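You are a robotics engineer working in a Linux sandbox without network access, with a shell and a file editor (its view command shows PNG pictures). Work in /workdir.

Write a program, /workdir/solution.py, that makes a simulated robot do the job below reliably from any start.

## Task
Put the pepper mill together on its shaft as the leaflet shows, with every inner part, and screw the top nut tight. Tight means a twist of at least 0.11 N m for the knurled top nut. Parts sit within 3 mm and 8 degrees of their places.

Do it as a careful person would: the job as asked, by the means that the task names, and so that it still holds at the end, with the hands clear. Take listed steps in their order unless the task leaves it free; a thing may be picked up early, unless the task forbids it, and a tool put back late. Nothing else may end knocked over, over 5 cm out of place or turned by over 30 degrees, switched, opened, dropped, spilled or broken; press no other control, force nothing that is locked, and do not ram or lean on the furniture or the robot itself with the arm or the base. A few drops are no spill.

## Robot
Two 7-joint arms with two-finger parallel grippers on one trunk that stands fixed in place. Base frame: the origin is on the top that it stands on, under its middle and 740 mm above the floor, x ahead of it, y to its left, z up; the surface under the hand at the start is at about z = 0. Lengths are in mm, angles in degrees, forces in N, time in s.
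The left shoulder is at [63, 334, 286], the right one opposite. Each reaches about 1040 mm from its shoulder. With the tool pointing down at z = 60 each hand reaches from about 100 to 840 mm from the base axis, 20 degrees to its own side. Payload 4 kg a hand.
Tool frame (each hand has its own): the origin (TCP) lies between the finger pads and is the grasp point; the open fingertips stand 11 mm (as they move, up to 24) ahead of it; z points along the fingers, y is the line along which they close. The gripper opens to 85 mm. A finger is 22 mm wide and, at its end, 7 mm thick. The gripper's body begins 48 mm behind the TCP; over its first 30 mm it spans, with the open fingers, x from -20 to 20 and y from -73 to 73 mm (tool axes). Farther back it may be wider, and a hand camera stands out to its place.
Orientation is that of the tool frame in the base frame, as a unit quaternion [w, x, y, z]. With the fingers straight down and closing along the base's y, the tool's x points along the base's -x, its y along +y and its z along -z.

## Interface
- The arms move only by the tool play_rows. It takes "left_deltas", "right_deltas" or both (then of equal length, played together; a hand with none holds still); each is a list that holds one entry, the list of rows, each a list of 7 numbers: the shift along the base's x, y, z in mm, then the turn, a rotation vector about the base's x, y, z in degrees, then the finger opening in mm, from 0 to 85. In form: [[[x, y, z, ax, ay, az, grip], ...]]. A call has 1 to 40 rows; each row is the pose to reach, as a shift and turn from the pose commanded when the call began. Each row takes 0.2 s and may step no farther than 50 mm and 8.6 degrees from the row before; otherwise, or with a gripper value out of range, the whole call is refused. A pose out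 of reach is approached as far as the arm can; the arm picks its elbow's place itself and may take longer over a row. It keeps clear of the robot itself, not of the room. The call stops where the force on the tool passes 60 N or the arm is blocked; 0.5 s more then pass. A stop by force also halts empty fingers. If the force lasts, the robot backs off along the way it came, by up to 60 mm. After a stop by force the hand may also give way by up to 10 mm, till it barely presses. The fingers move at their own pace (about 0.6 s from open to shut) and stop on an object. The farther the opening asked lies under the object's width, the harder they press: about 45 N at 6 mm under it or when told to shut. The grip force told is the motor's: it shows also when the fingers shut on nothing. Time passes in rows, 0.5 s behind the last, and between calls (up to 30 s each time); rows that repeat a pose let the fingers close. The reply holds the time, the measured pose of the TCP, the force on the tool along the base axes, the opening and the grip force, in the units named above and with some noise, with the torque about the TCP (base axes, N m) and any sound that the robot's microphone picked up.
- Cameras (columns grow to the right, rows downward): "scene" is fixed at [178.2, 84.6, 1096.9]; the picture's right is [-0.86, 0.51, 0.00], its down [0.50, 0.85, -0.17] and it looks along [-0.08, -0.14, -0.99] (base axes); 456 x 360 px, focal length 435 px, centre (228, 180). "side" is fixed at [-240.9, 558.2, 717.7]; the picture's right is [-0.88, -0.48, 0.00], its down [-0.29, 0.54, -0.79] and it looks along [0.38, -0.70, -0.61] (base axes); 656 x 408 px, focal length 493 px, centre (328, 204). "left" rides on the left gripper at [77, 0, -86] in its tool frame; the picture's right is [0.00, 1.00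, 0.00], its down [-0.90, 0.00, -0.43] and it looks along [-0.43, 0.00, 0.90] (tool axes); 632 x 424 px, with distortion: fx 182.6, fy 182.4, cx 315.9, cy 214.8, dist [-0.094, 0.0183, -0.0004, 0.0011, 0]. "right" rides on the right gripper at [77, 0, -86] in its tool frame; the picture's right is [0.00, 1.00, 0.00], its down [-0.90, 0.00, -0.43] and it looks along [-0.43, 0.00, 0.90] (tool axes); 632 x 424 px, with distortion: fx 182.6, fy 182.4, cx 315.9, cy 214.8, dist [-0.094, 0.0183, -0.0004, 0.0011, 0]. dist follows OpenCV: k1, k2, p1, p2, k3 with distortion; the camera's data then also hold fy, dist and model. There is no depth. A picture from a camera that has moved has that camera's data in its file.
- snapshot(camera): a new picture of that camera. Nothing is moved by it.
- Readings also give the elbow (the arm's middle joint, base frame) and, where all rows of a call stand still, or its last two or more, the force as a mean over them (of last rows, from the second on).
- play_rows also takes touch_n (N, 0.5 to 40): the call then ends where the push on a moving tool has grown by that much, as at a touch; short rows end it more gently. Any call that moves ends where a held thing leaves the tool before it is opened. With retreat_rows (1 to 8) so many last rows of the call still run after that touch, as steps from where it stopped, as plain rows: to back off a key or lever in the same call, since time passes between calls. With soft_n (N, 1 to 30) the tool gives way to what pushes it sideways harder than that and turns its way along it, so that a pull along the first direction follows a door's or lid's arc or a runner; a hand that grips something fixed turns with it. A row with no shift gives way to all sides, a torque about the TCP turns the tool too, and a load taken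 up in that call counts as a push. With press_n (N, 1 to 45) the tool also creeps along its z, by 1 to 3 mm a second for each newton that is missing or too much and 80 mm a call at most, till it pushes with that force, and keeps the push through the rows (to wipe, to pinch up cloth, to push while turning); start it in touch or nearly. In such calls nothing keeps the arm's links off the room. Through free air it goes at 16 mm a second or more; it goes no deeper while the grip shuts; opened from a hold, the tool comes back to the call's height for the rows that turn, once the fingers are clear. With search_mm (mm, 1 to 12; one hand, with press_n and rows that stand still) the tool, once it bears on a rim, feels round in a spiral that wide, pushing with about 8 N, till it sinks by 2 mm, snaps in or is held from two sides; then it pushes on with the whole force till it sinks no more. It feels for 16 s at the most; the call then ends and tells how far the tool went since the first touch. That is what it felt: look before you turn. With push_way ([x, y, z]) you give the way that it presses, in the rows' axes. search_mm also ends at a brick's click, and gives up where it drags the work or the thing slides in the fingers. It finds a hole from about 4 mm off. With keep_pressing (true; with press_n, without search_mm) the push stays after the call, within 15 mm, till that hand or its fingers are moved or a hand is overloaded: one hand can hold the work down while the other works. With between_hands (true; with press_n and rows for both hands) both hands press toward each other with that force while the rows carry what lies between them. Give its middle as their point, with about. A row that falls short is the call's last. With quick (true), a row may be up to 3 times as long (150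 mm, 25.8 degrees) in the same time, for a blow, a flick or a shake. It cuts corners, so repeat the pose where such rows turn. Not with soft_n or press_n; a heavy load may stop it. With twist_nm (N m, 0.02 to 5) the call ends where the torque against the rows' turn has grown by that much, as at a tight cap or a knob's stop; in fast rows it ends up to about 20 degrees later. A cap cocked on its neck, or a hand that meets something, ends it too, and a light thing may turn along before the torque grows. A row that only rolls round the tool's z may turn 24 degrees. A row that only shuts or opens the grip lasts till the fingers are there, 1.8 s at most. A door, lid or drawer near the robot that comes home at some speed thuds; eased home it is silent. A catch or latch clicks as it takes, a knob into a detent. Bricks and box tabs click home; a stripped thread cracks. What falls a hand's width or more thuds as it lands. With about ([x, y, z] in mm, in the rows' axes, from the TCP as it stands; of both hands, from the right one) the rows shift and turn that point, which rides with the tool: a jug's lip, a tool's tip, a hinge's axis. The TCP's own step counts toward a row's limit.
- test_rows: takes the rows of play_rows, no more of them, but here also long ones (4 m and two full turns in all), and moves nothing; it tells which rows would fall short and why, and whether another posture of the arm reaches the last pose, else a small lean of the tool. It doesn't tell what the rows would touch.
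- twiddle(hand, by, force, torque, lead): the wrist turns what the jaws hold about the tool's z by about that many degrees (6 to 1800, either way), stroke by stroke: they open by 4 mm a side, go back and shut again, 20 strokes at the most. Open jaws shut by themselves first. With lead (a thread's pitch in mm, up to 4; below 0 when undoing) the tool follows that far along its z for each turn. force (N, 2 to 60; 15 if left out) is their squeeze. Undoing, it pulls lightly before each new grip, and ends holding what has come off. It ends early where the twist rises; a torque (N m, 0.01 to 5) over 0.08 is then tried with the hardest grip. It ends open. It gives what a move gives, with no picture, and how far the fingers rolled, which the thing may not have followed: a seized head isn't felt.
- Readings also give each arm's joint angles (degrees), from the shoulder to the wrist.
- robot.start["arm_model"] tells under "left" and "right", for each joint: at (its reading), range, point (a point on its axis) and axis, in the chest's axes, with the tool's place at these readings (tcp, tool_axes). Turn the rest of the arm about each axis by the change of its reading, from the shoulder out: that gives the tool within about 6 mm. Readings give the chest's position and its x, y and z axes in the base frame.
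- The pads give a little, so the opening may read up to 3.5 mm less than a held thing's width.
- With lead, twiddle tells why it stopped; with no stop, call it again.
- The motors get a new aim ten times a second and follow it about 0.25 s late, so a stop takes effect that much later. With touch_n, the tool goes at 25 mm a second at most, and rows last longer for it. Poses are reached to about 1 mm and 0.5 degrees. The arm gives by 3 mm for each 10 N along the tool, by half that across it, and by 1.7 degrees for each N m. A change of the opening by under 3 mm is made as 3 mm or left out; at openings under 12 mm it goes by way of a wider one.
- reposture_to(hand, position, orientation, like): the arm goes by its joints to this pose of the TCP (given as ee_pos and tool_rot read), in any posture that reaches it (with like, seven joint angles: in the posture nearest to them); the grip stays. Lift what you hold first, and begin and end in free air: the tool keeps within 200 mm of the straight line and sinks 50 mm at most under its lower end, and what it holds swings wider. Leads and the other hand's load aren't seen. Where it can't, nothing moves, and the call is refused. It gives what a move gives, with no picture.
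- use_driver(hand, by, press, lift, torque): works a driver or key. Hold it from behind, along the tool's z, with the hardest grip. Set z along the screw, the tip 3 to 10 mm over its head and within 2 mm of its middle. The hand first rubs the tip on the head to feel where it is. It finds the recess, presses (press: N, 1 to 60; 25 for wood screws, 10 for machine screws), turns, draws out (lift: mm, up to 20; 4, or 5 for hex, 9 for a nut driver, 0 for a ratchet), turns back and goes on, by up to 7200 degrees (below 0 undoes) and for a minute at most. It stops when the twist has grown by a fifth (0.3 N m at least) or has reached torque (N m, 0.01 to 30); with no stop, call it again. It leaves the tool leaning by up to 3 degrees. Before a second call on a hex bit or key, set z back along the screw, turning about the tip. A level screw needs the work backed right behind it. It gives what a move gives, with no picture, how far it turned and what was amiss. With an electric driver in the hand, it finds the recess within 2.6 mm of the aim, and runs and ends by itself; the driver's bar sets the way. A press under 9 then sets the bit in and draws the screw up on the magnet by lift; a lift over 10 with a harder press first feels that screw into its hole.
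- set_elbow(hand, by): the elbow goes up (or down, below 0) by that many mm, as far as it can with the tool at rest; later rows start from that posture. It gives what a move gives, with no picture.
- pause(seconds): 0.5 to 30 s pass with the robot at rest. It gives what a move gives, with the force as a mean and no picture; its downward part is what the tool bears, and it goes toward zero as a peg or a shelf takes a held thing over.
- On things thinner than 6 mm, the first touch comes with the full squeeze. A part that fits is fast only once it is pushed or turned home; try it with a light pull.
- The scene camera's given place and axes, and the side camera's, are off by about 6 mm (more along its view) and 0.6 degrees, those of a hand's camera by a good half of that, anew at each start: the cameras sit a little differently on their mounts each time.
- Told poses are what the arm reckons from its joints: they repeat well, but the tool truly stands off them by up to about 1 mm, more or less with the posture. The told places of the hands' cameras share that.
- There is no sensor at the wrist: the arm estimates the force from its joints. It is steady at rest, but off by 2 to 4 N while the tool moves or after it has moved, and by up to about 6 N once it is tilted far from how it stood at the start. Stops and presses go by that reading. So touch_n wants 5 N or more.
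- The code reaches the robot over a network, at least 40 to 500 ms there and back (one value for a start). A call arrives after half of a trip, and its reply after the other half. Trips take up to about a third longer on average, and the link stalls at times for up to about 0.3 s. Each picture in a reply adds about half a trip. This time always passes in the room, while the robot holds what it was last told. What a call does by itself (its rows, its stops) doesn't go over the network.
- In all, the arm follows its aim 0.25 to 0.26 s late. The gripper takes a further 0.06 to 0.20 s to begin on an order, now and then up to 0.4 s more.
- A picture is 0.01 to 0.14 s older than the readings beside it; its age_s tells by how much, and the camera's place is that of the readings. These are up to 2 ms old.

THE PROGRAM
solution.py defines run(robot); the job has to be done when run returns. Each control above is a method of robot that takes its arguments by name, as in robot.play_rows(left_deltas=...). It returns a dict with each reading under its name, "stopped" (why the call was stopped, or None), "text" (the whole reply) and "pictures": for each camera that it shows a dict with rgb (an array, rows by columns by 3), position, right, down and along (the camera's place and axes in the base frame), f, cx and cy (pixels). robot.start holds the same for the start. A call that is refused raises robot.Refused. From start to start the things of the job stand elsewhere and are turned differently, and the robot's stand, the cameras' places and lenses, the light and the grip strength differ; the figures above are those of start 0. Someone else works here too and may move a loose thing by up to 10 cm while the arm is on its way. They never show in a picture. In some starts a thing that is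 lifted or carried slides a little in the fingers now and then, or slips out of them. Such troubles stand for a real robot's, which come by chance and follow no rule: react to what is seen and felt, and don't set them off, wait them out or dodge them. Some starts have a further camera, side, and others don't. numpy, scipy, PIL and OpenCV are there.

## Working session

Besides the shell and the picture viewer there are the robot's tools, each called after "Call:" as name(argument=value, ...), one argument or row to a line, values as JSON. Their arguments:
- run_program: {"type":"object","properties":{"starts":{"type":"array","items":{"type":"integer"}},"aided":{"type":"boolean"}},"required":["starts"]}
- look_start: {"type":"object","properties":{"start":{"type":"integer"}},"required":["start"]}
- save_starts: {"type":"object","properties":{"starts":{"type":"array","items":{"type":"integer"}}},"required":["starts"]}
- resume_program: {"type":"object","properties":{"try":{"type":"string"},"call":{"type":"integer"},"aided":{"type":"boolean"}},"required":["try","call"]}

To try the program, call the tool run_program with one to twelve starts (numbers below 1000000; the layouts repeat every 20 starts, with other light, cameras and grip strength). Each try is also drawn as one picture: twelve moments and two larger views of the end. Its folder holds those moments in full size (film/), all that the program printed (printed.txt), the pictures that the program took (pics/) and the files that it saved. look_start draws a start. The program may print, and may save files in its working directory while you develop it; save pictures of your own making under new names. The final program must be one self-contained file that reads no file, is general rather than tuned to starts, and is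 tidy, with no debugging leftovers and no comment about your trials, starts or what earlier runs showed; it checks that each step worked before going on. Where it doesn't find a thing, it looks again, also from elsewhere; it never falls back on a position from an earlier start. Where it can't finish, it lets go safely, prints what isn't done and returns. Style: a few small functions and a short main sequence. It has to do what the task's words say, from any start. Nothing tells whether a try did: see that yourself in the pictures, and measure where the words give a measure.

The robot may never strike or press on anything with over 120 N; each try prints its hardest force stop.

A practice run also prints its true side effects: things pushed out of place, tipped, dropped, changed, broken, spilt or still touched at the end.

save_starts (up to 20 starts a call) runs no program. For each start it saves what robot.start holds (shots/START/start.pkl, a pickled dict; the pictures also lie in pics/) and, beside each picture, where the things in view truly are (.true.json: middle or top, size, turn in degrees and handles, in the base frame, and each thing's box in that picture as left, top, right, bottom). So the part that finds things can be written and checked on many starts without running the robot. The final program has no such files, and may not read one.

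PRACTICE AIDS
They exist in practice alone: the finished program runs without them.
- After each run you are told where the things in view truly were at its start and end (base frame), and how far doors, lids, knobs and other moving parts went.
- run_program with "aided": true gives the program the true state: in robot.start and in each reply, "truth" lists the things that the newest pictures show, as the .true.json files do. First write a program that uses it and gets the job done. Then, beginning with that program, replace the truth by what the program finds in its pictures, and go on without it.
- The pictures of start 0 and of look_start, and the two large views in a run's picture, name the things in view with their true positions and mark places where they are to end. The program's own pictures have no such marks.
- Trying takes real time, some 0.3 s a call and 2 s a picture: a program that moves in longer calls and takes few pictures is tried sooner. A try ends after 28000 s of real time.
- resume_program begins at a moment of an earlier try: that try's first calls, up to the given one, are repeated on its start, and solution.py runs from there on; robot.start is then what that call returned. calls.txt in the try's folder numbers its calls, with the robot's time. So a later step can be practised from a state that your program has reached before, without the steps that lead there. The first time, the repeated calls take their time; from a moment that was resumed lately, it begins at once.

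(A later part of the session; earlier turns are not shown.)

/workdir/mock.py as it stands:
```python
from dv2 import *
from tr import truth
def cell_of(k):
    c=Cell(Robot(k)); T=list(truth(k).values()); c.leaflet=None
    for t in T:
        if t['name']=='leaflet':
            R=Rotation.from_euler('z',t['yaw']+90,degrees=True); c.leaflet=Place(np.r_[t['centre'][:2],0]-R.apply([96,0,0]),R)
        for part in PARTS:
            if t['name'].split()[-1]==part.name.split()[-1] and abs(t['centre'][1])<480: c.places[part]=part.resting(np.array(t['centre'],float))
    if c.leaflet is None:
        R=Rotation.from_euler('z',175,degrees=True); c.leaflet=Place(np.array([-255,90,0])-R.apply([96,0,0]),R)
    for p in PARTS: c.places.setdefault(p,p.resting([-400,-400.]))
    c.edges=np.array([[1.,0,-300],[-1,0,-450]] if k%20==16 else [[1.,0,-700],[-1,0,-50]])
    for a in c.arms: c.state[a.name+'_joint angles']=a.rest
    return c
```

```bash
cd /workdir && cat src/h_skills.py
```

```text
# ---------------------------------------------------------------- taking and putting

def approach(cell, way, part, opening):
    """Brings the open fingers around a part, with an eye on it."""
    arm, planned = way.arm, cell.places[part].origin
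    arm.go(way, opening)
    for stage, reach in ((way.path[0], 10), (way.path[2:4], 4)):
        arm.move(stage + cell.places[part].origin - planned, way.turn, hold=2)
        follow(cell, part, arm.look(), reach)
    path = way.path + cell.places[part].origin - planned
    arm.settle(path[4], way.turn)
    if arm.reach(path[5], way.turn, step=5.0, hold=2, touch_n=10) and np.linalg.norm(arm.tcp - path[5]) > 2.5:
        raise Trouble(f"the fingers met something at the {part.name}")


def grasp(arm, width):
    """Shuts the fingers; returns whether there is a thing of that width between them."""
    arm.move(opening=max(0, width - 8), hold=4)
    return -4.5 < arm.read("grip_width") - width < 3


def find_in_fingers(arm, view, way, reach):
    """Brings the load's place in the fingers up to date, along one way."""
    shift = match([view], arm.cell.carried, reach, axes=[way], held=True).shift
    arm.load = arm.load._replace(place=arm.load.place.shifted(arm.turn.inv().apply(shift)))


def centre(arm, width):
    """Pinches a thing and turns the open hand crosswise, so that the next grip finds it in the very middle."""
    grasp(arm, width)
    tcp = arm.tcp
    arm.let_go()
    arm.settle(tcp, arm.turn * clockwise(90))


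def take(cell, grip):
    """Takes a part, and carries it on to the shaft or to another place on the table.

    The nut has to be aimed best and shines too much to be located in the fingers, so it is centred instead.
    """
    way, load, onward = grip
    arm, part = way.arm, load.part
    approach(cell, way, part, load.width + 16)
    cell.forget(part)
    if part is NUT and not onward:
        centre(arm, load.width)
    if not grasp(arm, load.width):
        raise Trouble(f"the {part.name} is not between the fingers")
    arm.load = load
    if onward:
        return put_down(cell, arm, onward)
    if part is not NUT:
        find_in_fingers(arm, arm.look(), arm.turn.apply([1, 0, 0]), 4)
    fit(cell, arm)


def put_down(cell, arm, way=None):
    """Sets the load on the table, in the open."""
    part = arm.load.part
    if way is None:
        arm.withdraw()
        way = putting_way(arm, arm.load, arm.joints, free_spots(cell, part))
    if way is None:
        raise Trouble(f"there is no room to set the {part.name} down")
    arm.go(way, arm.load.width + 16, lowest=3)
    arm.move(way.path[3], way.turn)
    low = way.path[5]
    if not any(arm.reach(low - 25 * UP, way.turn, step=3.0, touch_n=6) and arm.tcp[2] < low[2] + 2 for _ in range(3)):
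        raise Trouble(f"the {part.name} did not get down to the table")
    if part in cell.fallen:
        cell.trail = arm.held
    else:
        cell.put(part, part.resting(part.middle(arm.held)))
    cell.shifted.add(part)
    arm.let_go()
    arm.withdraw()


def lay_aside(cell, arm):
    """Marks the load to go back to the table and get a closer look."""
    arm.load = arm.load._replace(goal=arm.load.goal or 0)
    cell.fallen.add(arm.load.part)


# ---------------------------------------------------------------- fitting

POKES = np.vstack([np.zeros(3), *(around(np.array([radius, 0.0]), np.linspace(0, 2 * np.pi, count, False))
                                  for radius, count in ((1.3, 5), (2.5, 8)))])


def roll(arm, angle, spin, force):
    """Turns the hand clockwise about the load's axis while it presses down."""
    pivot = (arm.held.origin - arm.tcp) * FLAT if arm.load else np.zeros(3)
    arm.reach(None, arm.turn * clockwise(angle), spin=spin, press_n=force, about=pivot.tolist())


def over_shaft(arm, place, height, turn):
    """Where the TCP is when a thing at this place in the fingers is on the shaft's axis at this height."""
    tcp = arm.cell.mill + height * UP - turn.apply(place.origin)
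    return np.r_[tcp[:2], max(tcp[2], LOWEST_OVER_SHAFT)]


def view_mill(cell, way, opening):
    """Takes a hand to where it sees the mill, and brings the places of the mill and of the load up to date."""
    arm = way.arm
    arm.go(way, opening)
    arm.move(way.path[0], way.turn, hold=2)
    view, cell.jaws = arm.look(), way.turn.apply([0, 1, 0])
    if arm.load:
        find_in_fingers(arm, view, UP, 6)
    follow(cell, FOOT, view, 6)
    return view


def sink(arm):
    """Lowers the load till it touches something; returns whether it got as far as the hand can take it."""
    part, place = arm.load[:2]
    low = over_shaft(arm, place, part.seat - 10, arm.turn)[2]
    touched = arm.reach(np.r_[arm.tcp[:2], low], step=3.0, touch_n=6)
    return not touched or arm.held.origin[2] < part.seat + part.proud


def find_square(arm):
    """Turns the load on the top of the shaft's square till its hole goes over it."""
    for _ in range(6):
        roll(arm, 20, 3.0, 7)
        if arm.held.origin[2] < SQUARE_TOP - 6:
            return sink(arm)


def thread(arm, turn):
    """Feels the load onto the shaft and down it; returns whether it went."""
    part, place = arm.load[:2]
    height = SHAFT_TOP
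    arm.move(over_shaft(arm, place, height + 25, turn), turn)
    for poke in POKES:
        arm.settle(over_shaft(arm, place, height + 4, turn) + poke, turn)
        if sink(arm) or part.square and abs(arm.held.origin[2] - SQUARE_TOP) < 4.5 and find_square(arm):
            return True
        height = min(arm.held.origin[2], SHAFT_TOP)
        arm.move(arm.tcp + 4 * UP, turn)


def bears_mill(arm):
    """Whether the mill comes along when the hand is lifted and moved aside; if so, it is set down again."""
    cell, low, aside, seen = arm.cell, arm.tcp, arm.turn.apply([0, 1, 0]), []
    for offset in (0, 10):
        arm.settle(low + 7 * UP + offset * aside, arm.turn)
        seen.append(match([arm.look()], cell.group(FOOT, cell.places[FOOT]), 12).shift @ aside)
    if seen[1] - seen[0] > 3:
        arm.move([low + 7 * UP, low], step=3.0, hold=2)
        return True


def start_nut(arm, turn):
    """Sights the mill from its other side too, sets the nut on it and gives it a stroke; returns whether the thread took."""
    cell, load, first = arm.cell, arm.load, arm.cell.mill
    arm.move(over_shaft(arm, load.place, SHAFT_TOP + 25, turn), turn * clockwise(STROKE), hold=2)
    follow(cell, FOOT, arm.look(), 4)
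    cell.put(FOOT, cell.places[FOOT].shifted((first - cell.mill) / 2))
    arm.settle(over_shaft(arm, load.place, SHAFT_TOP + 10, turn), turn)
    sink(arm)
    arm.load = None
    roll(arm, STROKE, 8.0, 8)
    if bears_mill(arm):
        return True
    arm.load = load


def fit(cell, arm):
    """Puts the load on the shaft."""
    part = arm.load.part
    ways = fitting_ways(arm, arm.load, cell.mill, STROKE if part.square or part is NUT else 0)
    if not ways:
        return lay_aside(cell, arm)
    view_mill(cell, ways[0], part.width + 12)
    try:
        if not (start_nut if part is NUT else thread)(arm, ways[0].turn):
            return lay_aside(cell, arm)
    except Trouble:
        if arm.load:
            raise
    cell.stack_up(part)
    arm.let_go()


def feel_height(arm, part, turn):
    """Presses a part home with the fingertips; returns the height of its bottom."""
    opening, force = part.press
    under_tips = Place((fingertip(opening) + part.height) * UP, None)
    arm.move(over_shaft(arm, under_tips, SHAFT_TOP + 5, turn), turn, opening, hold=3)
    low = over_shaft(arm, under_tips, part.seat - 6, turn)
    if arm.reach(low, turn, step=4.0, touch_n=6) and force:
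        arm.reach(hold=10, press_n=force)
        arm.reach(arm.tcp + (4 + force / 3) * UP, turn, hold=2)
        arm.reach(low, turn, step=2.0, touch_n=6)
    height = arm.tool.at(under_tips.origin)[2]
    arm.reach(arm.tcp + 6 * UP, turn)
    return height


def see_height(cell, part, view):
    """The height at which a view shows the last part of the stack on the shaft; far below the table if it does not."""
    def score(height):
        things = {**cell.group(FOOT, cell.places[FOOT]), part: cell.places[FOOT].shifted(height * UP)}
        return match([view], things, 2).score
    return max([-999, *np.arange(part.seat, SHAFT_TOP, 4)], key=score)


def check_seat(cell):
    """Makes sure that the last part is in its place, and takes hold of it again if it hangs above.

    The fingers press crosswise to the way they held it, which levels a part that has cocked.
    """
    part = cell.stack[-1]
    ways = [way for arm in cell.arms for way in fitting_ways(arm, hold(part), cell.mill)]
    if not ways:
        raise Trouble("the mill is out of reach")
    way = min(ways, key=lambda way: way.score + 15 * bool(part.press) * abs(way.turn.apply([0, 1, 0]) @ cell.jaws))
    view = view_mill(cell, way, part.width + 12)
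    height = feel_height(way.arm, part, way.turn) if part.press else see_height(cell, part, view)
    if height < part.seat - 4:
        cell.unstack()
        raise Trouble(f"the {part.name} is not on the shaft")
    if height < max(part.seat + 3, 90):
        cell.seated = part
    elif part is not BUSH:
        way.arm.move(over_shaft(way.arm, hold(part).place, height + 25, way.turn), way.turn, part.width + 12, hold=3)
        way.arm.move(over_shaft(way.arm, hold(part).place, height, way.turn), way.turn, step=5.0, touch_n=10)
        if grasp(way.arm, part.width):
            cell.unstack()
            way.arm.load = hold(part)


def screw_down(cell, way):
    """Turns the nut till the twist stops it twice running."""
    arm, stops = way.arm, 0
    view_mill(cell, way, NUT.width + 12)
    arm.move(way.path[1], way.turn)
    arm.settle(cell.mill + 182.5 * UP, way.turn)
    if not grasp(arm, NUT.width):
        cell.unstack()
        raise Trouble("the top nut is not on the shaft")
    arm.let_go()
    for _ in range(10):
        arm.settle(cell.mill + max(arm.tcp[2], 178) * UP, arm.turn)
        stopped = cell.call("twiddle", hand=arm.name, by=90 if stops else 1080, force=15, lead=1, torque=0.2)
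        stops = stops + 1 if stopped and "twist" in stopped else 0
        if stops == 2:
            arm.move(arm.tcp + 30 * UP)
            cell.tight = abs(feel_height(arm, NUT, arm.turn) - NUT.seat) < 2.5
            return


def tighten(cell):
    """One hand holds the foot while the other screws the nut tight."""
    ways = plan_tightening(cell, cell.mill)
    if not ways:
        raise Trouble("there is no room to hold the foot")
    holder, turner = (way.arm for way in ways)
    approach(cell, ways[0], FOOT, 74)
    if not grasp(holder, 2 * FOOT.radius):
        raise Trouble("the foot is not between the fingers")
    holder.parked = True
    try:
        screw_down(cell, ways[1])
    finally:
        holder.parked = False
        turner.park()


# ---------------------------------------------------------------- the job

def next_grip(cell):
    """The grip on the next part, to fit it or to bring it into the open first; or on a thing that hinders that."""
    part, mill = PARTS[len(cell.stack)], cell.mill
    if cell.places[FOOT].tilt > 1 or not (workable(cell, mill) if part is CONE else fitters(cell, mill)):
        part = FOOT
    elif cell.places[part].tilt < 1:
        direct = grips(cell, part, cell.places[part], fitters(cell, mill))
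        if direct and direct[0].way.score < EASY:
            return direct[0]
    movable = [each for each in [FOOT, *PARTS[len(cell.stack):]] if each is part or each not in cell.shifted]
    distances = {each: np.linalg.norm(cell.places[each].origin - cell.places[part].origin) for each in movable}
    for each in sorted(movable, key=distances.get):
        if distances[each] < 150 and (grip := plan_shift(cell, each)):
            return grip
    cell.shifted.clear()
    cell.forget(part)
    raise Trouble(f"the {part.name} lies where no hand can take it")


def advance(cell):
    """Takes the step that is due."""
    arm = cell.carrier
    if not cell.surveyed:
        survey(cell)
    elif cell.missing:
        search(cell)
    elif arm:
        (fit if arm.load.goal is None else put_down)(cell, arm)
    elif cell.stack == PARTS:
        tighten(cell)
    elif cell.seated is not cell.stack[-1]:
        check_seat(cell)
    else:
        take(cell, next_grip(cell))


def finish(cell):
    """Sets down what is held, takes the hands away, the upper one first, and tells what is not done."""
    for arm in sorted(cell.arms, key=lambda arm: -arm.tcp[2]):
        if arm.load:
            lay_aside(cell, arm)
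            attempt(put_down, cell, arm)
        any(attempt(arm.park) for _ in range(3))
    done = 0 if cell.toppled else PARTS.index(cell.seated)
    left = [f"fitting the {part.name}" for part in PARTS[done + 1:-1]] + ["screwing the top nut tight"]
    print("The mill is together and its top nut is tight." if cell.tight else "Not done: " + ", ".join(left))


def run(robot):
    cell, steps, troubles = Cell(robot), Counter(), Counter()
    while not (cell.tight or cell.hopeless) and steps[cell.seated] < 30 and troubles[cell.seated] < 12:
        stage = cell.seated
        cell.troubles = troubles[stage]
        steps[stage] += 1
        troubles[stage] += not attempt(advance, cell)
    finish(cell)
```

```bash
cd /workdir && cat src/g_finding.py
```

```text
# ---------------------------------------------------------------- finding things

# Outlooks of the left hand over the table (x, y, the camera's height, yaw); the right hand's are their mirror images.
OUTLOOKS = [(290, 60, 300, 180), (135, 30, 380, 0), (0, 140, 300, 60),
            (190, 190, 300, 270), (300, 310, 300, 105), (190, 440, 310, 150)]


def outlooks(cell, arms, xy, height, yaw, standoff, lean):
    """The ways to where a hand's camera is at about this height and yaw, standoff short of xy."""
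    yaws, lifts = (grid.ravel() for grid in np.meshgrid(YAWS, [0, 15, 40, 80, 140]))
    turns = attitude(yaws, lean)
    tcps = np.r_[xy[:2], height] + np.outer(lifts, UP) + attitude(yaws).apply([standoff, 0, 0]) - turns.apply(CAMERA)
    cost = 0.3 * lifts + (0 if yaw is None else 0.25 * np.abs((yaws - yaw + 180) % 360 - 180))
    paths = np.stack([tcps * FLAT + np.outer(np.maximum(tcps[:, 2], TRAVEL_Z), UP), tcps], 1)
    return [way for arm in arms
            for way in arm.ways(paths, turns, shape_of(arm.opening if arm.load else 85, arm.load), cost=cost)]


def overlook(cell, xy, height, yaw=None, standoff=0.0, lean=0, arms=None):
    """A view of xy, with the hand at another lean if there is no room for this one; None if no hand gets there."""
    arms = arms or ([cell.carrier] if cell.carrier else cell.arms)
    for stance in ((standoff, lean), (standoff, lean + 30), (-70, 45), (100, 0)):
        way = min(outlooks(cell, arms, xy, height, yaw, *stance), key=lambda way: way.score, default=None)
        if way and attempt(way.arm.go, way, 85):
            if way.path[1, 2] < TRAVEL_Z:
                way.arm.reach(way.path[1], way.turn, hold=2)
            return way.arm.look()


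def sweep(cell, arm):
    """An arm's views of its half of the table."""
    views = [overlook(cell, (x, arm.side * y), height, arm.side * yaw, arms=[arm]) for x, y, height, yaw in OUTLOOKS]
    return list(filter(None, views))


def find_leaflet(views):
    """The place of the middle of the leaflet's front edge, with x pointing away from the robot; or None."""
    floor, best = floor_map(views), (0.6, None)
    offsets = np.stack(np.meshgrid(*[np.arange(-95, 96) * GRID_STEP] * 2, 0.0, indexing="ij"), -1)[:, :, 0]
    for heading in [*np.arange(-40, 41, 1.5), *np.arange(140, 221, 1.5)]:
        turn = Rotation.from_euler("z", heading, degrees=True)
        back, side, _ = np.moveaxis(offsets @ turn.as_matrix(), -1, 0)
        edge = np.where((back > 0) & (np.abs(side) < 210), 1, -1 - 2 * (back > 0)) * (np.abs(back) < 21) * (np.abs(side) < 270)
        fits = cv2.filter2D(floor, -1, np.float32(edge / np.abs(edge).sum()), borderType=cv2.BORDER_CONSTANT)
        fits *= (np.abs(GRID[..., 1]) < 280) & (GRID @ turn.apply([1, 0, 0]) > 60)
        if fits.max() > best[0]:
            best = fits.max(), Place(GRID.reshape(-1, 3)[fits.argmax()], turn)
    return best[1]


def find_edges(views):
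    """The lines that bound the bare table."""
    bare = cv2.morphologyEx(np.uint8(floor_map(views) < -0.5), cv2.MORPH_OPEN, np.ones((5, 5)))
    count, labels, boxes, _ = cv2.connectedComponentsWithStats(bare)
    if count < 2:
        raise Trouble("the table is not in sight")
    return ConvexHull(GRID[labels == 1 + boxes[1:, 4].argmax(), :2]).equations


def blobs(cell, views, slack):
    """The middles and radii of the things on the table that are not accounted for."""
    stuff = floor_map(views, 9, slack, cell.obstacles()) > 0.2
    points = GRID[stuff] + 9 * UP
    off_leaflet = (room_gaps(points, cell.leaflet) > 6 + slack) | (np.abs(points[:, 1]) > BORDER - 20)
    stuff[stuff] = (cell.inland(points) > 6 + slack) & off_leaflet
    boxes = cv2.connectedComponentsWithStats(np.uint8(stuff))[2][1:, :4]
    found = [((GRID[row, column] + GRID[row + rows - 1, column + columns - 1]) / 2, max(rows, columns) * GRID_STEP / 2 - slack)
             for column, row, columns, rows in boxes]
    return [(middle, radius) for middle, radius in found if abs(middle[1]) < BORDER]


def judge(cell, views, part, place, reach, count=3):
    """The place near this one where a part fits the nearest views that show it, and the match; None if none does."""
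    views = [view for view in views if view.shows_well(part, place)]
    views = sorted(views, key=lambda view: view.rays(place.origin)[1])[:count]
    if not views:
        return place, None
    others = {other: cell.places[other] for other in (FOOT, BODY, HEAD)
              if other in cell.places and other not in cell.group(part, place)}
    others.update(cell.carried)
    found = match(views, cell.group(part, place), reach, others)
    if reach > 3 and np.linalg.norm(found.shift) > 4 and found.quality > 0:
        return judge(cell, views, part, place.shifted(found.shift), 3, count)
    return place.shifted(found.shift), found


def best_pose(cell, groups, part, middle, reach, count):
    """The place and match of a part at its likeliest attitude around middle; each group of views is matched by itself."""
    def trial(tilt, heading):
        place = part.resting(middle, tilt, heading)
        found = [pair for views in groups if (pair := judge(cell, views, part, place, reach, count))[1]]
        if not found:
            return -np.inf, place, None
        origin, score, quality = (np.mean(column, axis=0) for column in zip(*[(at.origin, *fit[1:]) for at, fit in found]))
        return score * (1 + 0.02 * place.axis @ cell.trail.axis), Place(origin, place.turn), Match(None, score, quality)

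    def best(attitudes):
        return max((trial(*angles) for angles in attitudes), key=lambda found: found[0])[1:]

    if part not in cell.fallen:
        return best([(0, 0)])
    place, found = best([(0, 0), *product(part.lying, range(0, 180, 30))] if part.reversible else
                        [(0, 0), (180, 0), *product(part.lying, range(0, 360, 30))])
    for step in (12, 5, 2) if round(place.tilt) % 180 else ():
        middle, reach = part.middle(place), 2
        place, found = best([(round(place.tilt), place.heading + k * step) for k in (-1, 0, 1)])
    return place, found


def mouth(view, middle):
    """Half the width of the square hole in the upper face of the drive disc; its underside has the wider lead-in."""
    halves, spread = np.arange(2, 6.1, 0.1), np.linspace(-2.5, 2.5, 15)
    out, along = around(np.array([1.0, 0.0]), np.radians(np.arange(0, 360, 3) + np.array([[0], [90]])))[:, :, None, None]
    points = middle + DISC.height / 2 * UP + out * halves[:, None, None] + along * spread[:, None]
    light = view.colours(points.reshape(-1, len(spread), 3))[..., 2].mean(1).reshape(4, -1, len(halves))
    slopes = np.nan_to_num(np.abs(light[..., 4:] - light[..., :-4]))
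    sides = slopes[:, (slopes ** 2).sum((0, 2)).argmax()]
    edges = sides[:, 1:-1] > np.maximum(sides[:, :-2], sides[:, 2:]).clip(0.05)
    return np.sort((edges * halves[3:-3]).max(1))[-2]


def examine(cell, part, place, sure):
    """The place of a part that seems to be here, from two close views if there is room for them; None if it is not there."""
    middle, size = part.middle(place), max(max(each.height, 2 * each.radius) for each in cell.missing)
    height, lean = (max(size, 30) + 32, -30) if size < 40 and cell.missing == [part] else (size + 110, 0)
    places = dict(cell.places)
    cell.put(part, place)
    try:
        views = list(filter(None, (overlook(cell, middle, height, yaw, 27, lean) for yaw in (130, 230))))
    finally:
        cell.places = places
    if not views:
        return place if sure else None
    guess, (place, found) = place, best_pose(cell, [[view] for view in views], part, middle, 6, 1)
    if not found or found.quality < GOOD:
        return guess if sure and cell.vain_searches else None
    if part is DISC and part in cell.fallen and round(place.tilt) != 90:
        widths = [mouth(view, part.middle(judge(cell, [view], part, place, 3)[0]))
                  for view in views if view.shows_well(part, place)]
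        return part.resting(part.middle(place), 180 * (max(widths, default=0) > 4.15))
    return place


def identify(cell, views, rough=False):
    """Gives the missing parts the places of the blobs that they fit best, with a closer look where in doubt."""
    slack, count = (9, 1) if rough else (0, 3)
    wanted, spots = cell.missing, blobs(cell, views, slack)
    scores, trials = np.zeros((len(wanted), len(spots))), {}
    for (i, part), (j, (middle, radius)) in product(enumerate(wanted), enumerate(spots)):
        if 0.4 * part.radius - slack < radius < part.radius + 0.6 * part.height + 8:
            _, found = trials[i, j] = best_pose(cell, [views], part, middle, 6 + slack + abs(radius - part.radius), count)
            scores[i, j] = found.score if found and found.quality > FAIR else 0
    while scores.any():
        i, j = max(zip(*linear_sum_assignment(scores, maximize=True)), key=lambda pair: scores[pair])
        part, (place, found), scores[i, j] = wanted[i], trials[i, j], 0
        if not rough and (part in cell.fallen or found.quality < SURE):
            place = examine(cell, part, place, found.quality > SURE)
        if place and cylinder_gaps(part.middle(place), cell.obstacles()) > -3:
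            cell.put(part, place)
            scores[i], scores[:, j] = 0, 0


def calibrate(cell, views):
    """How a camera sits on its mount, from where its views show the same parts."""
    marks = [part for part in (FOOT, RING, COLLAR, BUSH, DISC, HEAD, COLLET) if part in cell.places]
    tops = np.array([cell.places[part].origin + min(part.height, 18) * UP for part in marks]).reshape(-1, 3)

    def misses(x):
        for view in views:
            view.aim(x[:6])
        points = tops + np.c_[x[6:].reshape(-1, 2), np.zeros(len(marks))]
        errors = [view.pixels(points[k]) - pixel for view, k, pixel in sightings]
        return np.r_[np.ravel(errors) / 0.15, x[:3] / 3, x[3:6] / 0.4, x[6:] / 10]

    x = np.zeros(6 + 2 * len(marks))
    for reach in (20, 3):
        sightings = []
        for view, (k, part) in product(views, enumerate(marks)):
            place, found = judge(cell, [view], part, cell.places[part].shifted([*x[6 + 2 * k:8 + 2 * k], 0]), reach)
            if found and found.quality > GOOD:
                sightings.append((view, k, view.pixels(place.origin + tops[k, 2] * UP)))
        x = least_squares(misses, x, loss="soft_l1").x
        misses(x)
    return x[:6]


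def survey(cell):
    """Finds the leaflet, the parts and other people's things at the sides, and calibrates the hands' cameras on the way."""
    for arm in cell.arms:
        arm.move(np.clip(arm.tcp, [-np.inf, -np.inf, 340], [380, np.inf, np.inf]))
    for arm in sorted(cell.arms, key=lambda arm: -arm.side * arm.tcp[1]):
        arm.park()
    leaflet = find_leaflet([cell.look("scene")])
    cell.leaflet = leaflet and leaflet.shifted(leaflet.turn.apply([-20, 0, 0]))
    halves = [sweep(cell, arm) for arm in cell.arms]
    views = halves[0] + halves[1]
    cell.leaflet = find_leaflet(views) or cell.leaflet
    if cell.leaflet is None:
        raise Trouble("the leaflet is not in sight")
    cell.edges = find_edges(views)
    identify(cell, views, rough=True)
    for arm, half in zip(cell.arms, halves):
        arm.mount = calibrate(cell, half)
    cell.leaflet, cell.edges = find_leaflet(views) or cell.leaflet, find_edges(views)
    cell.places.clear()
    cell.surveyed = True
    identify(cell, views)
    if not cell.missing:
        cell.clutter = [(x, y, radius + 5, 0, 115) for (x, y, _), radius in blobs(cell, views, 0)
                        if radius > 11 and abs(y) > 360]


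def follow(cell, part, view, reach):
    """Brings a part's place up to date; it must be about where it was."""
    was = cell.places[part].origin
    place, found = judge(cell, [view], part, cell.places[part], reach)
    if found and found.quality < FAIR:
        cell.forget(part)
        raise Trouble(f"the {part.name} is gone from its place")
    cell.put(part, place)
    if np.linalg.norm(place.origin - was) > 8:
        raise Trouble(f"the {part.name} has moved")


def search(cell):
    """Looks for the missing parts around where one was last seen, then farther, then all over the table."""
    trail = cell.trail.origin * FLAT
    for radius, count in ((50, 2), (190, 5), (None, 0)):
        if radius:
            spots = trail + around(np.array([radius, 0.0]), np.linspace(0, 2 * np.pi, count, False) + np.pi / 2)
            views = list(filter(None, (overlook(cell, spot, 310, standoff=20) for spot in spots[cell.inland(spots) > 0])))
        else:
            views = [view for arm in cell.arms for view in sweep(cell, arm)]
        for part in [part for part in cell.places if part not in cell.stack[1:]]:
            place, found = judge(cell, views, part, cell.places[part], 6)
            cell.put(part, place)
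            if found and found.quality < FAIR:
                cell.forget(part)
        cell.fallen.update(cell.missing)
        identify(cell, views)
        if not cell.missing:
            cell.vain_searches = 0
            return
    cell.vain_searches += 1
    raise Trouble("not found: " + ", ".join(part.name for part in cell.missing))
```

```bash
cd /workdir && cat src/e_eyes.py; cat x_dev.py; cat lg.sh tb.sh ed.py
```

```text
# ---------------------------------------------------------------- seeing

def unit(vectors):
    return vectors / np.linalg.norm(vectors, axis=-1, keepdims=True)


def around(profile, angles):
    """Points or directions (radius, height), turned about the z axis."""
    return np.stack([profile[..., 0] * np.cos(angles), profile[..., 0] * np.sin(angles), profile[..., 1] + 0 * angles], -1)


def first_hits(part, eye, rays):
    """How far along each ray the part is met; all in the part's frame."""
    (r0, z0), (b, a), (x, y, z) = part.corners.T, part.sides.T, rays.T[..., None]
    g, h = b * (eye[2] - z0) + a * r0, b * z
    dd, od, oo = x * x + y * y, eye[0] * x + eye[1] * y, eye[:2] @ eye[:2]
    root = np.sqrt(np.abs(a * a * (od * od - dd * oo) + dd * g * g - 2 * od * g * h + oo * h * h))
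    t = (g * h - a * a * od - a * root) / (a * a * dd - h * h + 1e-12)
    r, z = np.hypot(eye[0] + t * x, eye[1] + t * y) - r0, eye[2] + t * z - z0
    on = (np.abs(r * a - z * b) < 0.01) & (np.abs((r * b + z * a) / (a * a + b * b) - 0.5) <= 0.5)
    return np.where(on, t, np.inf).min(1)


@lru_cache(None)
def patches_of(part):
    """Small patches that cover a part: their middles, normals (as long as their areas), ways round the axis and finishes."""
    areas = 2 * np.pi * (part.corners[:, 0] + part.sides[:, 0] / 2) * np.linalg.norm(part.sides, axis=1)
    ends, k = np.r_[0, np.cumsum(areas)], np.arange(1000) + 0.5
    side, share = np.divmod(np.interp(k / len(k) * ends[-1], ends, np.arange(len(ends))), 1)
    side, angles = side.astype(int), k * np.pi * (3 - np.sqrt(5))
    normals = around(unit(part.sides)[side, ::-1] * [1, -1], angles) * ends[-1] / len(k)
    points = around(part.corners[side] + share[:, None] * part.sides[side], angles)
    return points, normals, unit(np.cross(UP, points)), part.finishes[side]


def contours_of(part, eye):
    """Short pieces of a part's rims and of its outline as seen from eye: their middles and their spans."""
    way = unit(part.sides)
    sharp = ((way * np.roll(way, 1, 0)).sum(1) < 0.7) & (part.corners[:, 0] > 0)
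    angles, rims = np.linspace(0, 2 * np.pi, 60, False), part.corners[sharp, None]
    points, spans = [around(rims, angles)], [around(rims * [angles[1], 0], angles + np.pi / 2)]
    for corner, side, (b, a) in zip(part.corners, part.sides, way):
        cos = (a * corner[0] + b * (eye[2] - corner[1])) / (a * np.hypot(*eye[:2]) + 1e-9)
        if a > 0 and abs(cos) < 1:
            count = int(np.linalg.norm(side) / 2.5) + 1
            angles = np.arctan2(eye[1], eye[0]) + np.arccos(cos) * np.array([[1], [-1]]) + np.zeros(count)
            points.append(around(corner + np.outer((np.arange(count) + 0.5) / count, side) + [0.05, 0], angles))
            spans.append(around(side / count, angles))
    return [np.vstack([piece.reshape(-1, 3) for piece in pieces]) for pieces in (points, spans)]


def misfit(differences):
    """How badly colours with these differences agree."""
    return 0.5 * (differences * differences) @ SPREAD ** -2


def colours_against_table(rgb):
    """The warmth, greenness and brightness of each pixel against those of the bare table around it."""
    logs = np.log(rgb.astype(np.float32) + 10)
    blue = logs[..., 2] - logs[..., 0]
    table = np.median(logs[blue >= max(np.percentile(blue, [80, 98]) - [0, 0.15])], axis=0)
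    colours = (logs - table) @ np.float32([[1, -0.5, 0], [0, 1, 1], [-1, -0.5, 0]])
    small, tint = cv2.resize(colours, None, fx=0.25, fy=0.25, interpolation=cv2.INTER_AREA), 0
    for _ in range(2):
        weight = np.exp(-2 * misfit(small - tint))[..., None]
        sums = cv2.GaussianBlur(np.dstack([small * weight, weight]), None, 6)
        tint = sums[..., :3] / (sums[..., 3:] + 0.04)
    return colours - cv2.resize(tint, logs.shape[1::-1])


class View:
    """A picture, its camera, and spheres that cover what of the robot may be in its way."""

    def __init__(self, picture, blockers, mount=np.zeros(6)):
        self.picture, self.blockers, self.image = picture, blockers, colours_against_table(picture["rgb"])
        self.aim(mount)

    def aim(self, mount):
        """Corrects the camera's given place by a shift and a turn along its own axes."""
        axes = np.array([self.picture[name] for name in ("right", "down", "along")]).T
        self.eye = self.picture["position"] + axes @ mount[:3]
        self.axes = axes @ Rotation.from_rotvec(mount[3:], degrees=True).as_matrix()

    def pixels(self, points):
        x, y, z = np.moveaxis((points - self.eye) @ self.axes, -1, 0)
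        x, y = x / np.maximum(z, 1), y / np.maximum(z, 1)
        k1, k2, p1, p2, k3 = self.picture.get("dist", np.zeros(5))
        r2 = np.minimum(x * x + y * y, 9)
        gain = 1 + r2 * (k1 + r2 * (k2 + r2 * k3)) + 2 * (p1 * y + p2 * x)
        f, fy = self.picture["f"], self.picture.get("fy", self.picture["f"])
        return np.stack([self.picture["cx"] + f * (x * gain + p2 * r2), self.picture["cy"] + fy * (y * gain + p1 * r2)], -1)

    def colours(self, points):
        """The colours at a table of points; not numbers outside of the picture."""
        if not points.size:
            return points
        return cv2.remap(self.image, np.float32(self.pixels(points)), None, cv2.INTER_LINEAR, borderValue=[np.nan] * 3)

    def ripple(self, points, steps):
        """How much the brightness at points differs from that a step to either side."""
        before, here, after = (self.colours(points + k * steps)[..., 2] for k in (-1, 0, 1))
        return np.minimum(np.abs(before + after - 2 * here), 0.15)

    def rays(self, points):
        """Directions and distances from the camera to points."""
        far = np.linalg.norm(points - self.eye, axis=-1)
        return (points - self.eye) / far[..., None], far

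    def behind(self, points, spheres):
        """Which points lie behind one of the spheres."""
        (rays, far), (toward, near), radii = self.rays(points), self.rays(spheres[:, :3]), spheres[:, 3]
        cones = np.where(near > radii + 25, np.sqrt(np.abs(1 - (radii / near) ** 2)), 2)
        return ((rays @ toward.T > cones) & (far[:, None] > near - radii)).any(1)

    def shows(self, points, things=None):
        """Which points are in the picture, and hidden neither by the robot nor by the things."""
        size = np.array(self.image.shape[1::-1])
        shown = (np.abs(self.pixels(points) - size / 2) < size / 2 - 2).all(1)
        shown[shown] = ~self.behind(points[shown], self.blockers)
        for part, place in (things or {}).items():
            rays, far = self.rays(points[shown])
            shown[shown] = first_hits(part, place.inverse().at(self.eye), rays @ place.turn.as_matrix()) > far - 0.5
        return shown

    def shows_well(self, part, place):
        """Whether the camera looks down at most of a part's lower end."""
        points = place.at(part.spheres[part.spheres[:, 2] < 50, :3])
        return self.rays(place.origin)[0][2] < -0.6 and self.shows(points).mean() > 0.8


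class Sketch:
    """What a view should show of some things: shaded or ribbed patches, contours, and bare table around them."""

    def __init__(self, view, things, others, on_table):
        self.view, self.hiding = view, {**others, **things}
        self.add_patches(things)
        self.add_contours(things, on_table)
        self.size = self.areas.sum() + self.lengths.sum()

    def add_patches(self, things):
        rows = [(place.at(points), place.turn.apply(normals), place.turn.apply(rounds), finishes)
                for part, place in things.items() for points, normals, rounds, finishes in [patches_of(part)]]
        points, normals, rounds, finishes = map(np.concatenate, zip(*rows))
        rays, far = self.view.rays(points)
        areas = -(rays * normals).sum(1) * (self.view.picture["f"] / far) ** 2
        seen = areas > 0
        seen[seen] = self.view.shows(points[seen], self.hiding)
        ribbed = seen & (finishes == KNURL)
        self.ribs, self.rib_areas = points[ribbed], areas[ribbed]
        self.rib_steps = [0.45 * way[ribbed] for way in (rounds, np.cross(unit(normals), rounds))]
        rays, normals, shades = rays[seen], unit(normals[seen]), FINISHES[finishes[seen]]
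        upward = np.clip(0.5 + rays[:, 2] - 2 * (rays * normals).sum(1) * normals[:, 2], 0, 1)
        self.points, self.areas, self.evenness = points[seen], areas[seen], EVENNESS[finishes[seen]]
        self.shades = shades[:, 0] + np.float32(upward[:, None]) * (shades[:, 1] - shades[:, 0])

    def add_contours(self, things, on_table):
        view, rows = self.view, []
        for part, place in things.items():
            points, spans = contours_of(part, place.inverse().at(view.eye))
            rows.append((place.at(points), place.turn.apply(spans)))
        points, spans = map(np.concatenate, zip(*rows))
        seen = view.shows(points, self.hiding)
        points, (rays, far) = points[seen], view.rays(points[seen])
        across = np.cross(rays, spans[seen])
        pixel = unit(across) * far[:, None] / view.picture["f"]
        self.pairs = points + 0.7 * pixel, points - 0.7 * pixel
        self.lengths = np.linalg.norm(across, axis=1) * view.picture["f"] / far
        halo = np.vstack([points + 2.5 * pixel, points - 2.5 * pixel])
        bores, beyond = np.array([(*part.middle(place), 5.0) for part, place in things.items()]), 3 * halo - 2 * view.eye
        bare = view.shows(beyond, self.hiding) & ~view.behind(beyond, bores) & on_table
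        self.halo, self.halo_areas = halo[bare], 3 * np.tile(self.lengths, 2)[bare]

    def scores(self, shifts):
        """How much better than bare table the things explain the picture, at each of the shifts."""
        faces, halo, inner, outer = (self.view.colours(points + shifts[:, None])
                                     for points in (self.points, self.halo, *self.pairs))
        across, along = (self.view.ripple(self.ribs + shifts[:, None], steps) for steps in self.rib_steps)
        terms = ((np.minimum(misfit(faces), 4) - np.minimum(misfit(faces - self.shades) * self.evenness, 6), self.areas),
                 (-np.clip(misfit(halo) - 1, 0, 3), self.halo_areas),
                 (10 * np.sqrt(np.linalg.norm(inner - outer, axis=-1)) - 3, self.lengths),
                 (35 * across - 42 * along, self.rib_areas))
        return sum(np.nan_to_num(term) @ weights for term, weights in terms)


Match = namedtuple("Match", "shift score quality")


def match(views, things, reach, others=None, axes=np.eye(3)[:2], held=False):
    """The shift along axes, within about reach, at which the things fit the views best; held ones tend to stay as they are."""
    sketches = [Sketch(view, things, others or {}, not held) for view in views]
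    best, step, count, size = np.zeros(3), reach / 3, 3, sum(sketch.size for sketch in sketches) + 20
    while step > reach / 60:
        shifts = best + step * np.array(list(product(range(-count, count + 1), repeat=len(axes)))) @ axes
        scores = sum(sketch.scores(shifts) for sketch in sketches) - held * 0.04 * size * np.linalg.norm(shifts, axis=1)
        best, step, count = shifts[scores.argmax()], step / 2.5, 2
    return Match(best, scores.max(), scores.max() / size)


def floor_map(views, height=0, slack=0, known=()):
    """The views' vote on each point of GRID: -1 for bare table, 1 for something within slack that is not a known cylinder."""
    points, votes, weights = (GRID + height * UP).reshape(-1, 3), np.zeros(GRID.shape[:2]), 1e-9
    for view in views:
        rays, far = view.rays(points)
        shown = rays[:, 2] < -0.55
        shown[shown] = view.shows(points[shown]) & ~view.behind(points[shown], spheres_over(known))
        weight = (shown * rays[:, 2] ** 4 * (view.picture["f"] / far) ** 2).reshape(GRID.shape[:2])
        stuff = (misfit(view.colours(GRID + height * UP)) > 2) & (weight > 0)
        near = cv2.distanceTransform(np.uint8(~stuff), cv2.DIST_L2, 5) * GRID_STEP <= slack
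        votes, weights = votes + weight * (2 * near - 1), weights + weight
    return np.float32(votes / weights)


# ---- development hooks: log against the truth, save views
import pickle,time,sys
np.set_printoptions(suppress=True,precision=1,linewidth=200)
TRUE={}; LOG=open('log.txt','w',buffering=1); CELL=[None]; COUNT=[0]
def log(*a): print('%6.1f c%d'%(CELL[0].state['t'],COUNT[0]),*a,file=LOG)
def short(p): return p.name.split()[-1]
def note_truth(cell):
    for t in cell.state.get('truth') or []:
        for part in PARTS:
            if t['name'].split()[-1]==short(part) and (abs(t['centre'][1])<480 or t['name'] in('pepper mill '+short(part),part.name)): TRUE[part]=dict(t,t=cell.state['t'])
def tr(part):
    t=TRUE.get(part)
    return '' if not t else f"[{short(part)} true {np.array(t['centre'])} z{t['foot_top_z'][0]:.0f} tilt {t['tilt']:.0f} yaw {t['yaw']:.0f}{'' if t['t']==CELL[0].state['t'] else ' old'}]"
_call=Cell.call
def call(self,control,**k):
    CELL[0]=self; COUNT[0]+=1
    try:
        r=_call(self,control,**k)
        if control!='play_rows' and control!='snapshot' or r and 'as much as' not in r:
            log('  >',control,[l.split('; the commanded')[0][:150] for l in self.state['text'].split('\n') if not l.startswith(('t:','left_','right_','chest','left joints','right joints','taken'))])
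        return r
    finally:
        if control=='snapshot': note_truth(self)
        snd=[l for l in self.state.get('text','').split('\n') if 'sound' in l.lower() or 'heard' in l.lower()]
        if snd: log('  sound',snd)
Cell.call=call
_look=Cell.look
def look(self,camera,mount=np.zeros(6)):
    v=_look(self,camera,mount); f=sys._getframe(1); names=[]
    while f and len(names)<4: names.append(f.f_code.co_name); f=f.f_back
    tag=[n for n in names if n not in('look','overlook','<genexpr>','<listcomp>','wrapped')]+['x']
    a=self.carrier; P=lambda pl:(pl.origin,pl.turn.as_quat()); pic=dict(v.picture); pic['rgb']=cv2.imencode('.png',pic['rgb'])[1]
    pickle.dump(dict(picture=pic,blockers=v.blockers,mount=mount,camera=camera,truth=self.state.get('truth'),places={p.name:P(q) for p,q in self.places.items()},
        stack=len(self.stack),held=a and (a.load.part.name,P(a.held),P(a.tool)),leaflet=self.leaflet and P(self.leaflet),state={k:v for k,v in self.state.items() if k.startswith(('left_','right_'))}),
        open('v%04d_%s.pkl'%(self.state['t'],tag[0]),'wb'))
    return v
Cell.look=look
def wrap(name,after,before=None):
    f=globals()[name]
    def wrapped(*a,**k):
        b=before and before(*a,**k)
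        try: r=f(*a,**k)
        except Trouble as e:
            if not getattr(e,'seen',0): log('TROUBLE in',name,':',str(e)[:200]); e.seen=1
            raise
        after(r,b,*a,**k); return r
    globals()[name]=wrapped
def err(part,place): return (part.middle(place)-TRUE[part]['centre'])[:2] if part in TRUE else '?'
LAST=[None]
_match=match
def match(*a,**k): LAST[0]=r=_match(*a,**k); return r
wrap('calibrate',lambda r,b,c,v:log('mount',np.round(r,2).tolist(),len(v)))
wrap('survey',lambda r,b,c:log('surveyed',{short(p):err(p,q).round(1).tolist() if p in TRUE else q.origin[:2].round().tolist() for p,q in c.places.items()},'missing',[p.name for p in c.missing],'leaflet',c.leaflet.origin,'clutter',np.round(c.clutter).tolist()))
wrap('examine',lambda r,b,c,p,q,s:log('examine',short(p),q.origin,'tilt %.0f'%q.tilt,'->',r and (p.middle(r),round(r.tilt),round(np.degrees(np.arctan2(*r.turn.apply(UP)[1::-1])))),'q %.2f'%LAST[0].quality,tr(p)))
wrap('follow',lambda r,b,c,p,v,reach:log('  follow',short(p),'moved',(c.places[p].origin-b)[:2],'err',err(p,c.places[p]),'q %.2f'%LAST[0].quality if LAST[0] else 'unseen'),lambda c,p,v,reach:(LAST.__setitem__(0,None),c.places[p].origin)[1])
wrap('search',lambda r,b,c:log('found',[(short(p),round(c.places[p].tilt),tr(p)) for p in b if p in c.places]),lambda c:(log('search',[p.name for p in c.missing],c.trail.origin),c.missing)[1])
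def true_in_hand(arm):
    part=arm.load.part
    return arm.turn.inv().apply(np.array(TRUE[part]['centre'])-part.middle(arm.held)) if part in TRUE else '?'
def b_take(c,g): log('take',short(g.load.part),g.way.arm.name,'score %.0f'%g.way.score,'lean %.0f'%(180-Place(0,g.way.turn).tilt),'at',c.places[g.load.part].origin,'tilt %.0f'%c.places[g.load.part].tilt,'-> fit' if g.load.goal is None else '-> put %d flaw %.1f'%(g.load.goal,g.load.flaw))
wrap('take',lambda r,b,c,g:0,b_take)
wrap('grasp',lambda r,b,a,w:log('  grasp',w,'reads',a.read('grip_width'),a.read('grip_force'),r))
wrap('put_down',lambda r,b,c,*a:log('put down',short(b),c.places[b].origin if b in c.places else c.trail.origin),lambda c,a,*w:a.load.part)
wrap('lay_aside',lambda r,b,c,a:log("LAY ASIDE"))
wrap('view_mill',lambda r,b,c,w,o:w.arm.load and log('  in hand: slid %.1f'%(w.arm.load.place.origin-b)[2],'true-believed',true_in_hand(w.arm),tr(w.arm.load.part)),lambda c,w,o:w.arm.load and w.arm.load.place.origin)
wrap('sink',lambda r,b,a:log('  sink',short(a.load.part),(a.held.origin-a.cell.mill).round(1),a.read('wrist_force'),r))
wrap('find_square',lambda r,b,a:log('  square',r,'turned %.0f'%np.degrees((a.turn*b.inv()).magnitude())),lambda a:a.turn)
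wrap('feel_height',lambda r,b,a,p,t:log('  felt',short(p),'%.1f'%r,'seat',p.seat))
wrap('see_height',lambda r,b,c,p,v:log('  seen',short(p),r,'seat',p.seat))
wrap('check_seat',lambda r,b,c:log('checked',short(c.seated),tr(b),tr(FOOT)),lambda c:c.stack[-1])
wrap('approach',lambda r,b,c,w,p,o:o==74 and log('  holder',w.arm.name,'lean',round(w.turn.apply([1,0,0])[2],2),'score %.0f'%w.score,w.arm.tcp-c.mill,w.arm.read('wrist_force')))
wrap('tighten',lambda r,b,c:log('tight',c.tight))
def checkpoint(c):
    N=lambda p:PARTS.index(p); P=lambda pl:pl and (pl.origin,pl.turn.as_quat())
    L=lambda l:l and (N(l.part),P(l.place),*l[2:])
    d=dict(model=c.state['arm_model'],leaflet=P(c.leaflet),edges=c.edges,clutter=c.clutter,places={N(p):P(q) for p,q in c.places.items()},stack=len(c.stack),seated=N(c.seated),jaws=c.jaws,surveyed=c.surveyed,
        fallen=[N(p) for p in c.fallen],trail=P(c.trail),random=c.random.bit_generator.state,arms=[(a.opening,L(a.load),a.mount,a.parked,a.came and (a.came[0].postures,a.came[0].path,a.came[0].turn.as_quat(),a.came[1])) for a in c.arms])
    CK[COUNT[0]]=d; pickle.dump(CK,open('ck.pkl','wb'))
CK={}
wrap('advance',lambda *a:0,checkpoint)
_wd=Arm.withdraw
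def wd(a,level=0):
    if a.load and a.came: log('  carry from level',level)
    _wd(a,level)
Arm.withdraw=wd
_tv=Arm.travel
def tv(a,*k):
    if a.load: log('  carry by route')
    _tv(a,*k)
Arm.travel=tv
wrap('mouth',lambda r,b,v,m:log('  mouth %.1f'%r))
_run=run
def run(robot):
    try: _run(robot)
    finally:
        c=CELL[0]; log('END cpu %.0f'%time.process_time())
        try:
            c.call('snapshot',camera='scene')
            for p in PARTS: log(tr(p))
        except Exception as e: log(e)
# sh lg.sh run start [from] [to]
awk -v a=${3:-0} -v b=${4:-99999} '$1+0>=a && $1+0<=b' runs/$1_start$2/log.txt | grep -v "reposture\|changed by as much" | cut -c1-${W:-200} | uniq -f2
# troubles of a run: sh tb.sh RUN start...
r=$1; shift; for s in "$@"; do echo == $s; sh lg.sh $r $s | grep -E "TROUBLE|examine|search|LAY|stopped|reach|mouth|END" | grep -v "twist at the wrist" | sed -E 's/array//; s/ +/ /g' | cut -c1-${C:-170}; done
def sub(f,a,b,n=1):
    f=f if '.' in f else __import__('glob').glob('src/'+f+'_*.py')[0]
    s=open(f).read(); assert a in s,(f,a); open(f,'w').write(s.replace(a,b) if n==0 else s.replace(a,b,n))
def cut(f,a,b,new):
    f=__import__('glob').glob('src/'+f+'_*.py')[0]; s=open(f).read(); i=s.index(a); j=s.index(b,i) if b else len(s); open(f,'w').write(s[:i]+new+s[j:])
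```

```bash
cd /workdir && cat el.py; sed -n 222,232p runs/054_start62/calls.txt | cut -c1-260; cat x13.py; cat mkres.py; cat rc.py
```

```text
from dv2 import *
c=Cell(Robot(1)); R=[]
for f in sorted(glob.glob('runs/0[45]*/v*.pkl')):
    d=pickle.load(open(f,'rb'))
    if d['camera'] not in('left','right') or not d['leaflet']: continue
    a=c.arms[d['camera']=='right']; q=np.array(d['state'][a.name+'_joint angles'],float)
    tcp,tool,pts,_=a.chain.forward(q[None]); q0=q.copy()
    m,ok=a.chain.solve(tcp,tool)
    cen,rad=a.chain.spheres(q[None],hand_spheres(40)); gap=(room_gaps(cen,PL(d['leaflet']))-rad)[0][-13:].min()
    R.append((f,a.side,*q,*m[0],ok[0],gap,pts[0,3,2],*tcp[0],np.degrees(np.arccos(-tool[0,2,2]))))
pickle.dump(R,open('el.pkl','wb'))
A=np.array([r[1:] for r in R],float); j3=np.abs(A[:,3])
print(len(A),'|j3| pct',np.percentile(j3,[50,90,99,100]),'link gap to room pct',np.percentile(A[:,16],[0,0.5,2,10]))
for i in np.argsort(-j3)[:28]: print(R[i][0][5:],int(A[i,0]),A[i,1:8].round(),'model',A[i,8:15].round(),'gap %.0f elbowz %.0f'%tuple(A[i,16:18]),A[i,18:].round())
222 561.1 s play_rows
223 562.4 s play_rows
224 563.6 s play_rows
225 564.9 s play_rows
226 566.7 s play_rows
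227 568.7 s play_rows
228 570.1 s play_rows
229 575.1 s play_rows
230 578.4 s play_rows
231 582.4 s play_rows
232 584.5 s play_rows
import pickle
def run(robot):
    s=dict(robot.start); print(s['text'])
    pickle.dump({k:v for k,v in s.items() if k!='pictures'},open('state.pkl','wb'))
    for cam in ('scene','side','left'):
        try: robot.snapshot(camera=cam)
        except Exception as e: print(e)
# python3 mkres.py RUN CALL -> xr.py (restores the cell at that checkpoint); then sh bx.sh x_dev.py xr.py
import pickle,sys,base64
CK=pickle.load(open(f'runs/{sys.argv[1]}/ck.pkl','rb')); k=max(c for c in CK if c<=int(sys.argv[2])); print('resume at call',k)
open('xr.py','w').write('D=pickle.loads(__import__("base64").b64decode(%r))\n'%base64.b64encode(pickle.dumps(CK[k]))+'''
_init=Cell.__init__
def init(c,robot):
    robot.start['arm_model']=D['model']; _init(c,robot); CELL[0]=c
    P=lambda p:p and Place(p[0],Rotation.from_quat(p[1]))
    c.leaflet,c.edges,c.jaws,c.surveyed,c.trail=P(D['leaflet']),D['edges'],D['jaws'],D['surveyed'],P(D['trail'])
    c.places={PARTS[i]:P(p) for i,p in D['places'].items()}; c.stack=PARTS[:D['stack']]; c.seated=PARTS[D['seated']]; c.fallen={PARTS[i] for i in D['fallen']}
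    c.random.bit_generator.state=D['random']
    for a,(op,l,m,pk,came) in zip(c.arms,D['arms']): a.opening,a.load,a.mount,a.parked,a.came=op,l and Load(PARTS[l[0]],P(l[1]),*l[2:]),m,pk,came and (Way(0,a,came[0],came[1],Rotation.from_quat(came[2])),came[3])
Cell.__init__=init
''')
from mock import *
def restore(run,call):
    CK=pickle.load(open(f'runs/{run}/ck.pkl','rb')); D=CK[max(c for c in CK if c<=call)]
    r=Robot(int(run.split('start')[1])); r.start['arm_model']=D['model']; c=Cell(r); P=lambda p:p and PL(p)
    c.leaflet,c.edges,c.jaws,c.surveyed,c.trail=P(D['leaflet']),D['edges'],D['jaws'],D['surveyed'],P(D['trail'])
    c.places={PARTS[i]:P(p) for i,p in D['places'].items()}; c.stack=PARTS[:D['stack']]; c.seated=PARTS[D['seated']]; c.fallen={PARTS[i] for i in D['fallen']}
    for a,(op,l,m,pk,came) in zip(c.arms,D['arms']):
        a.opening,a.mount=op,m; c.state[a.name+'_joint angles']=came[0][-1] if came else a.rest
    return c
```

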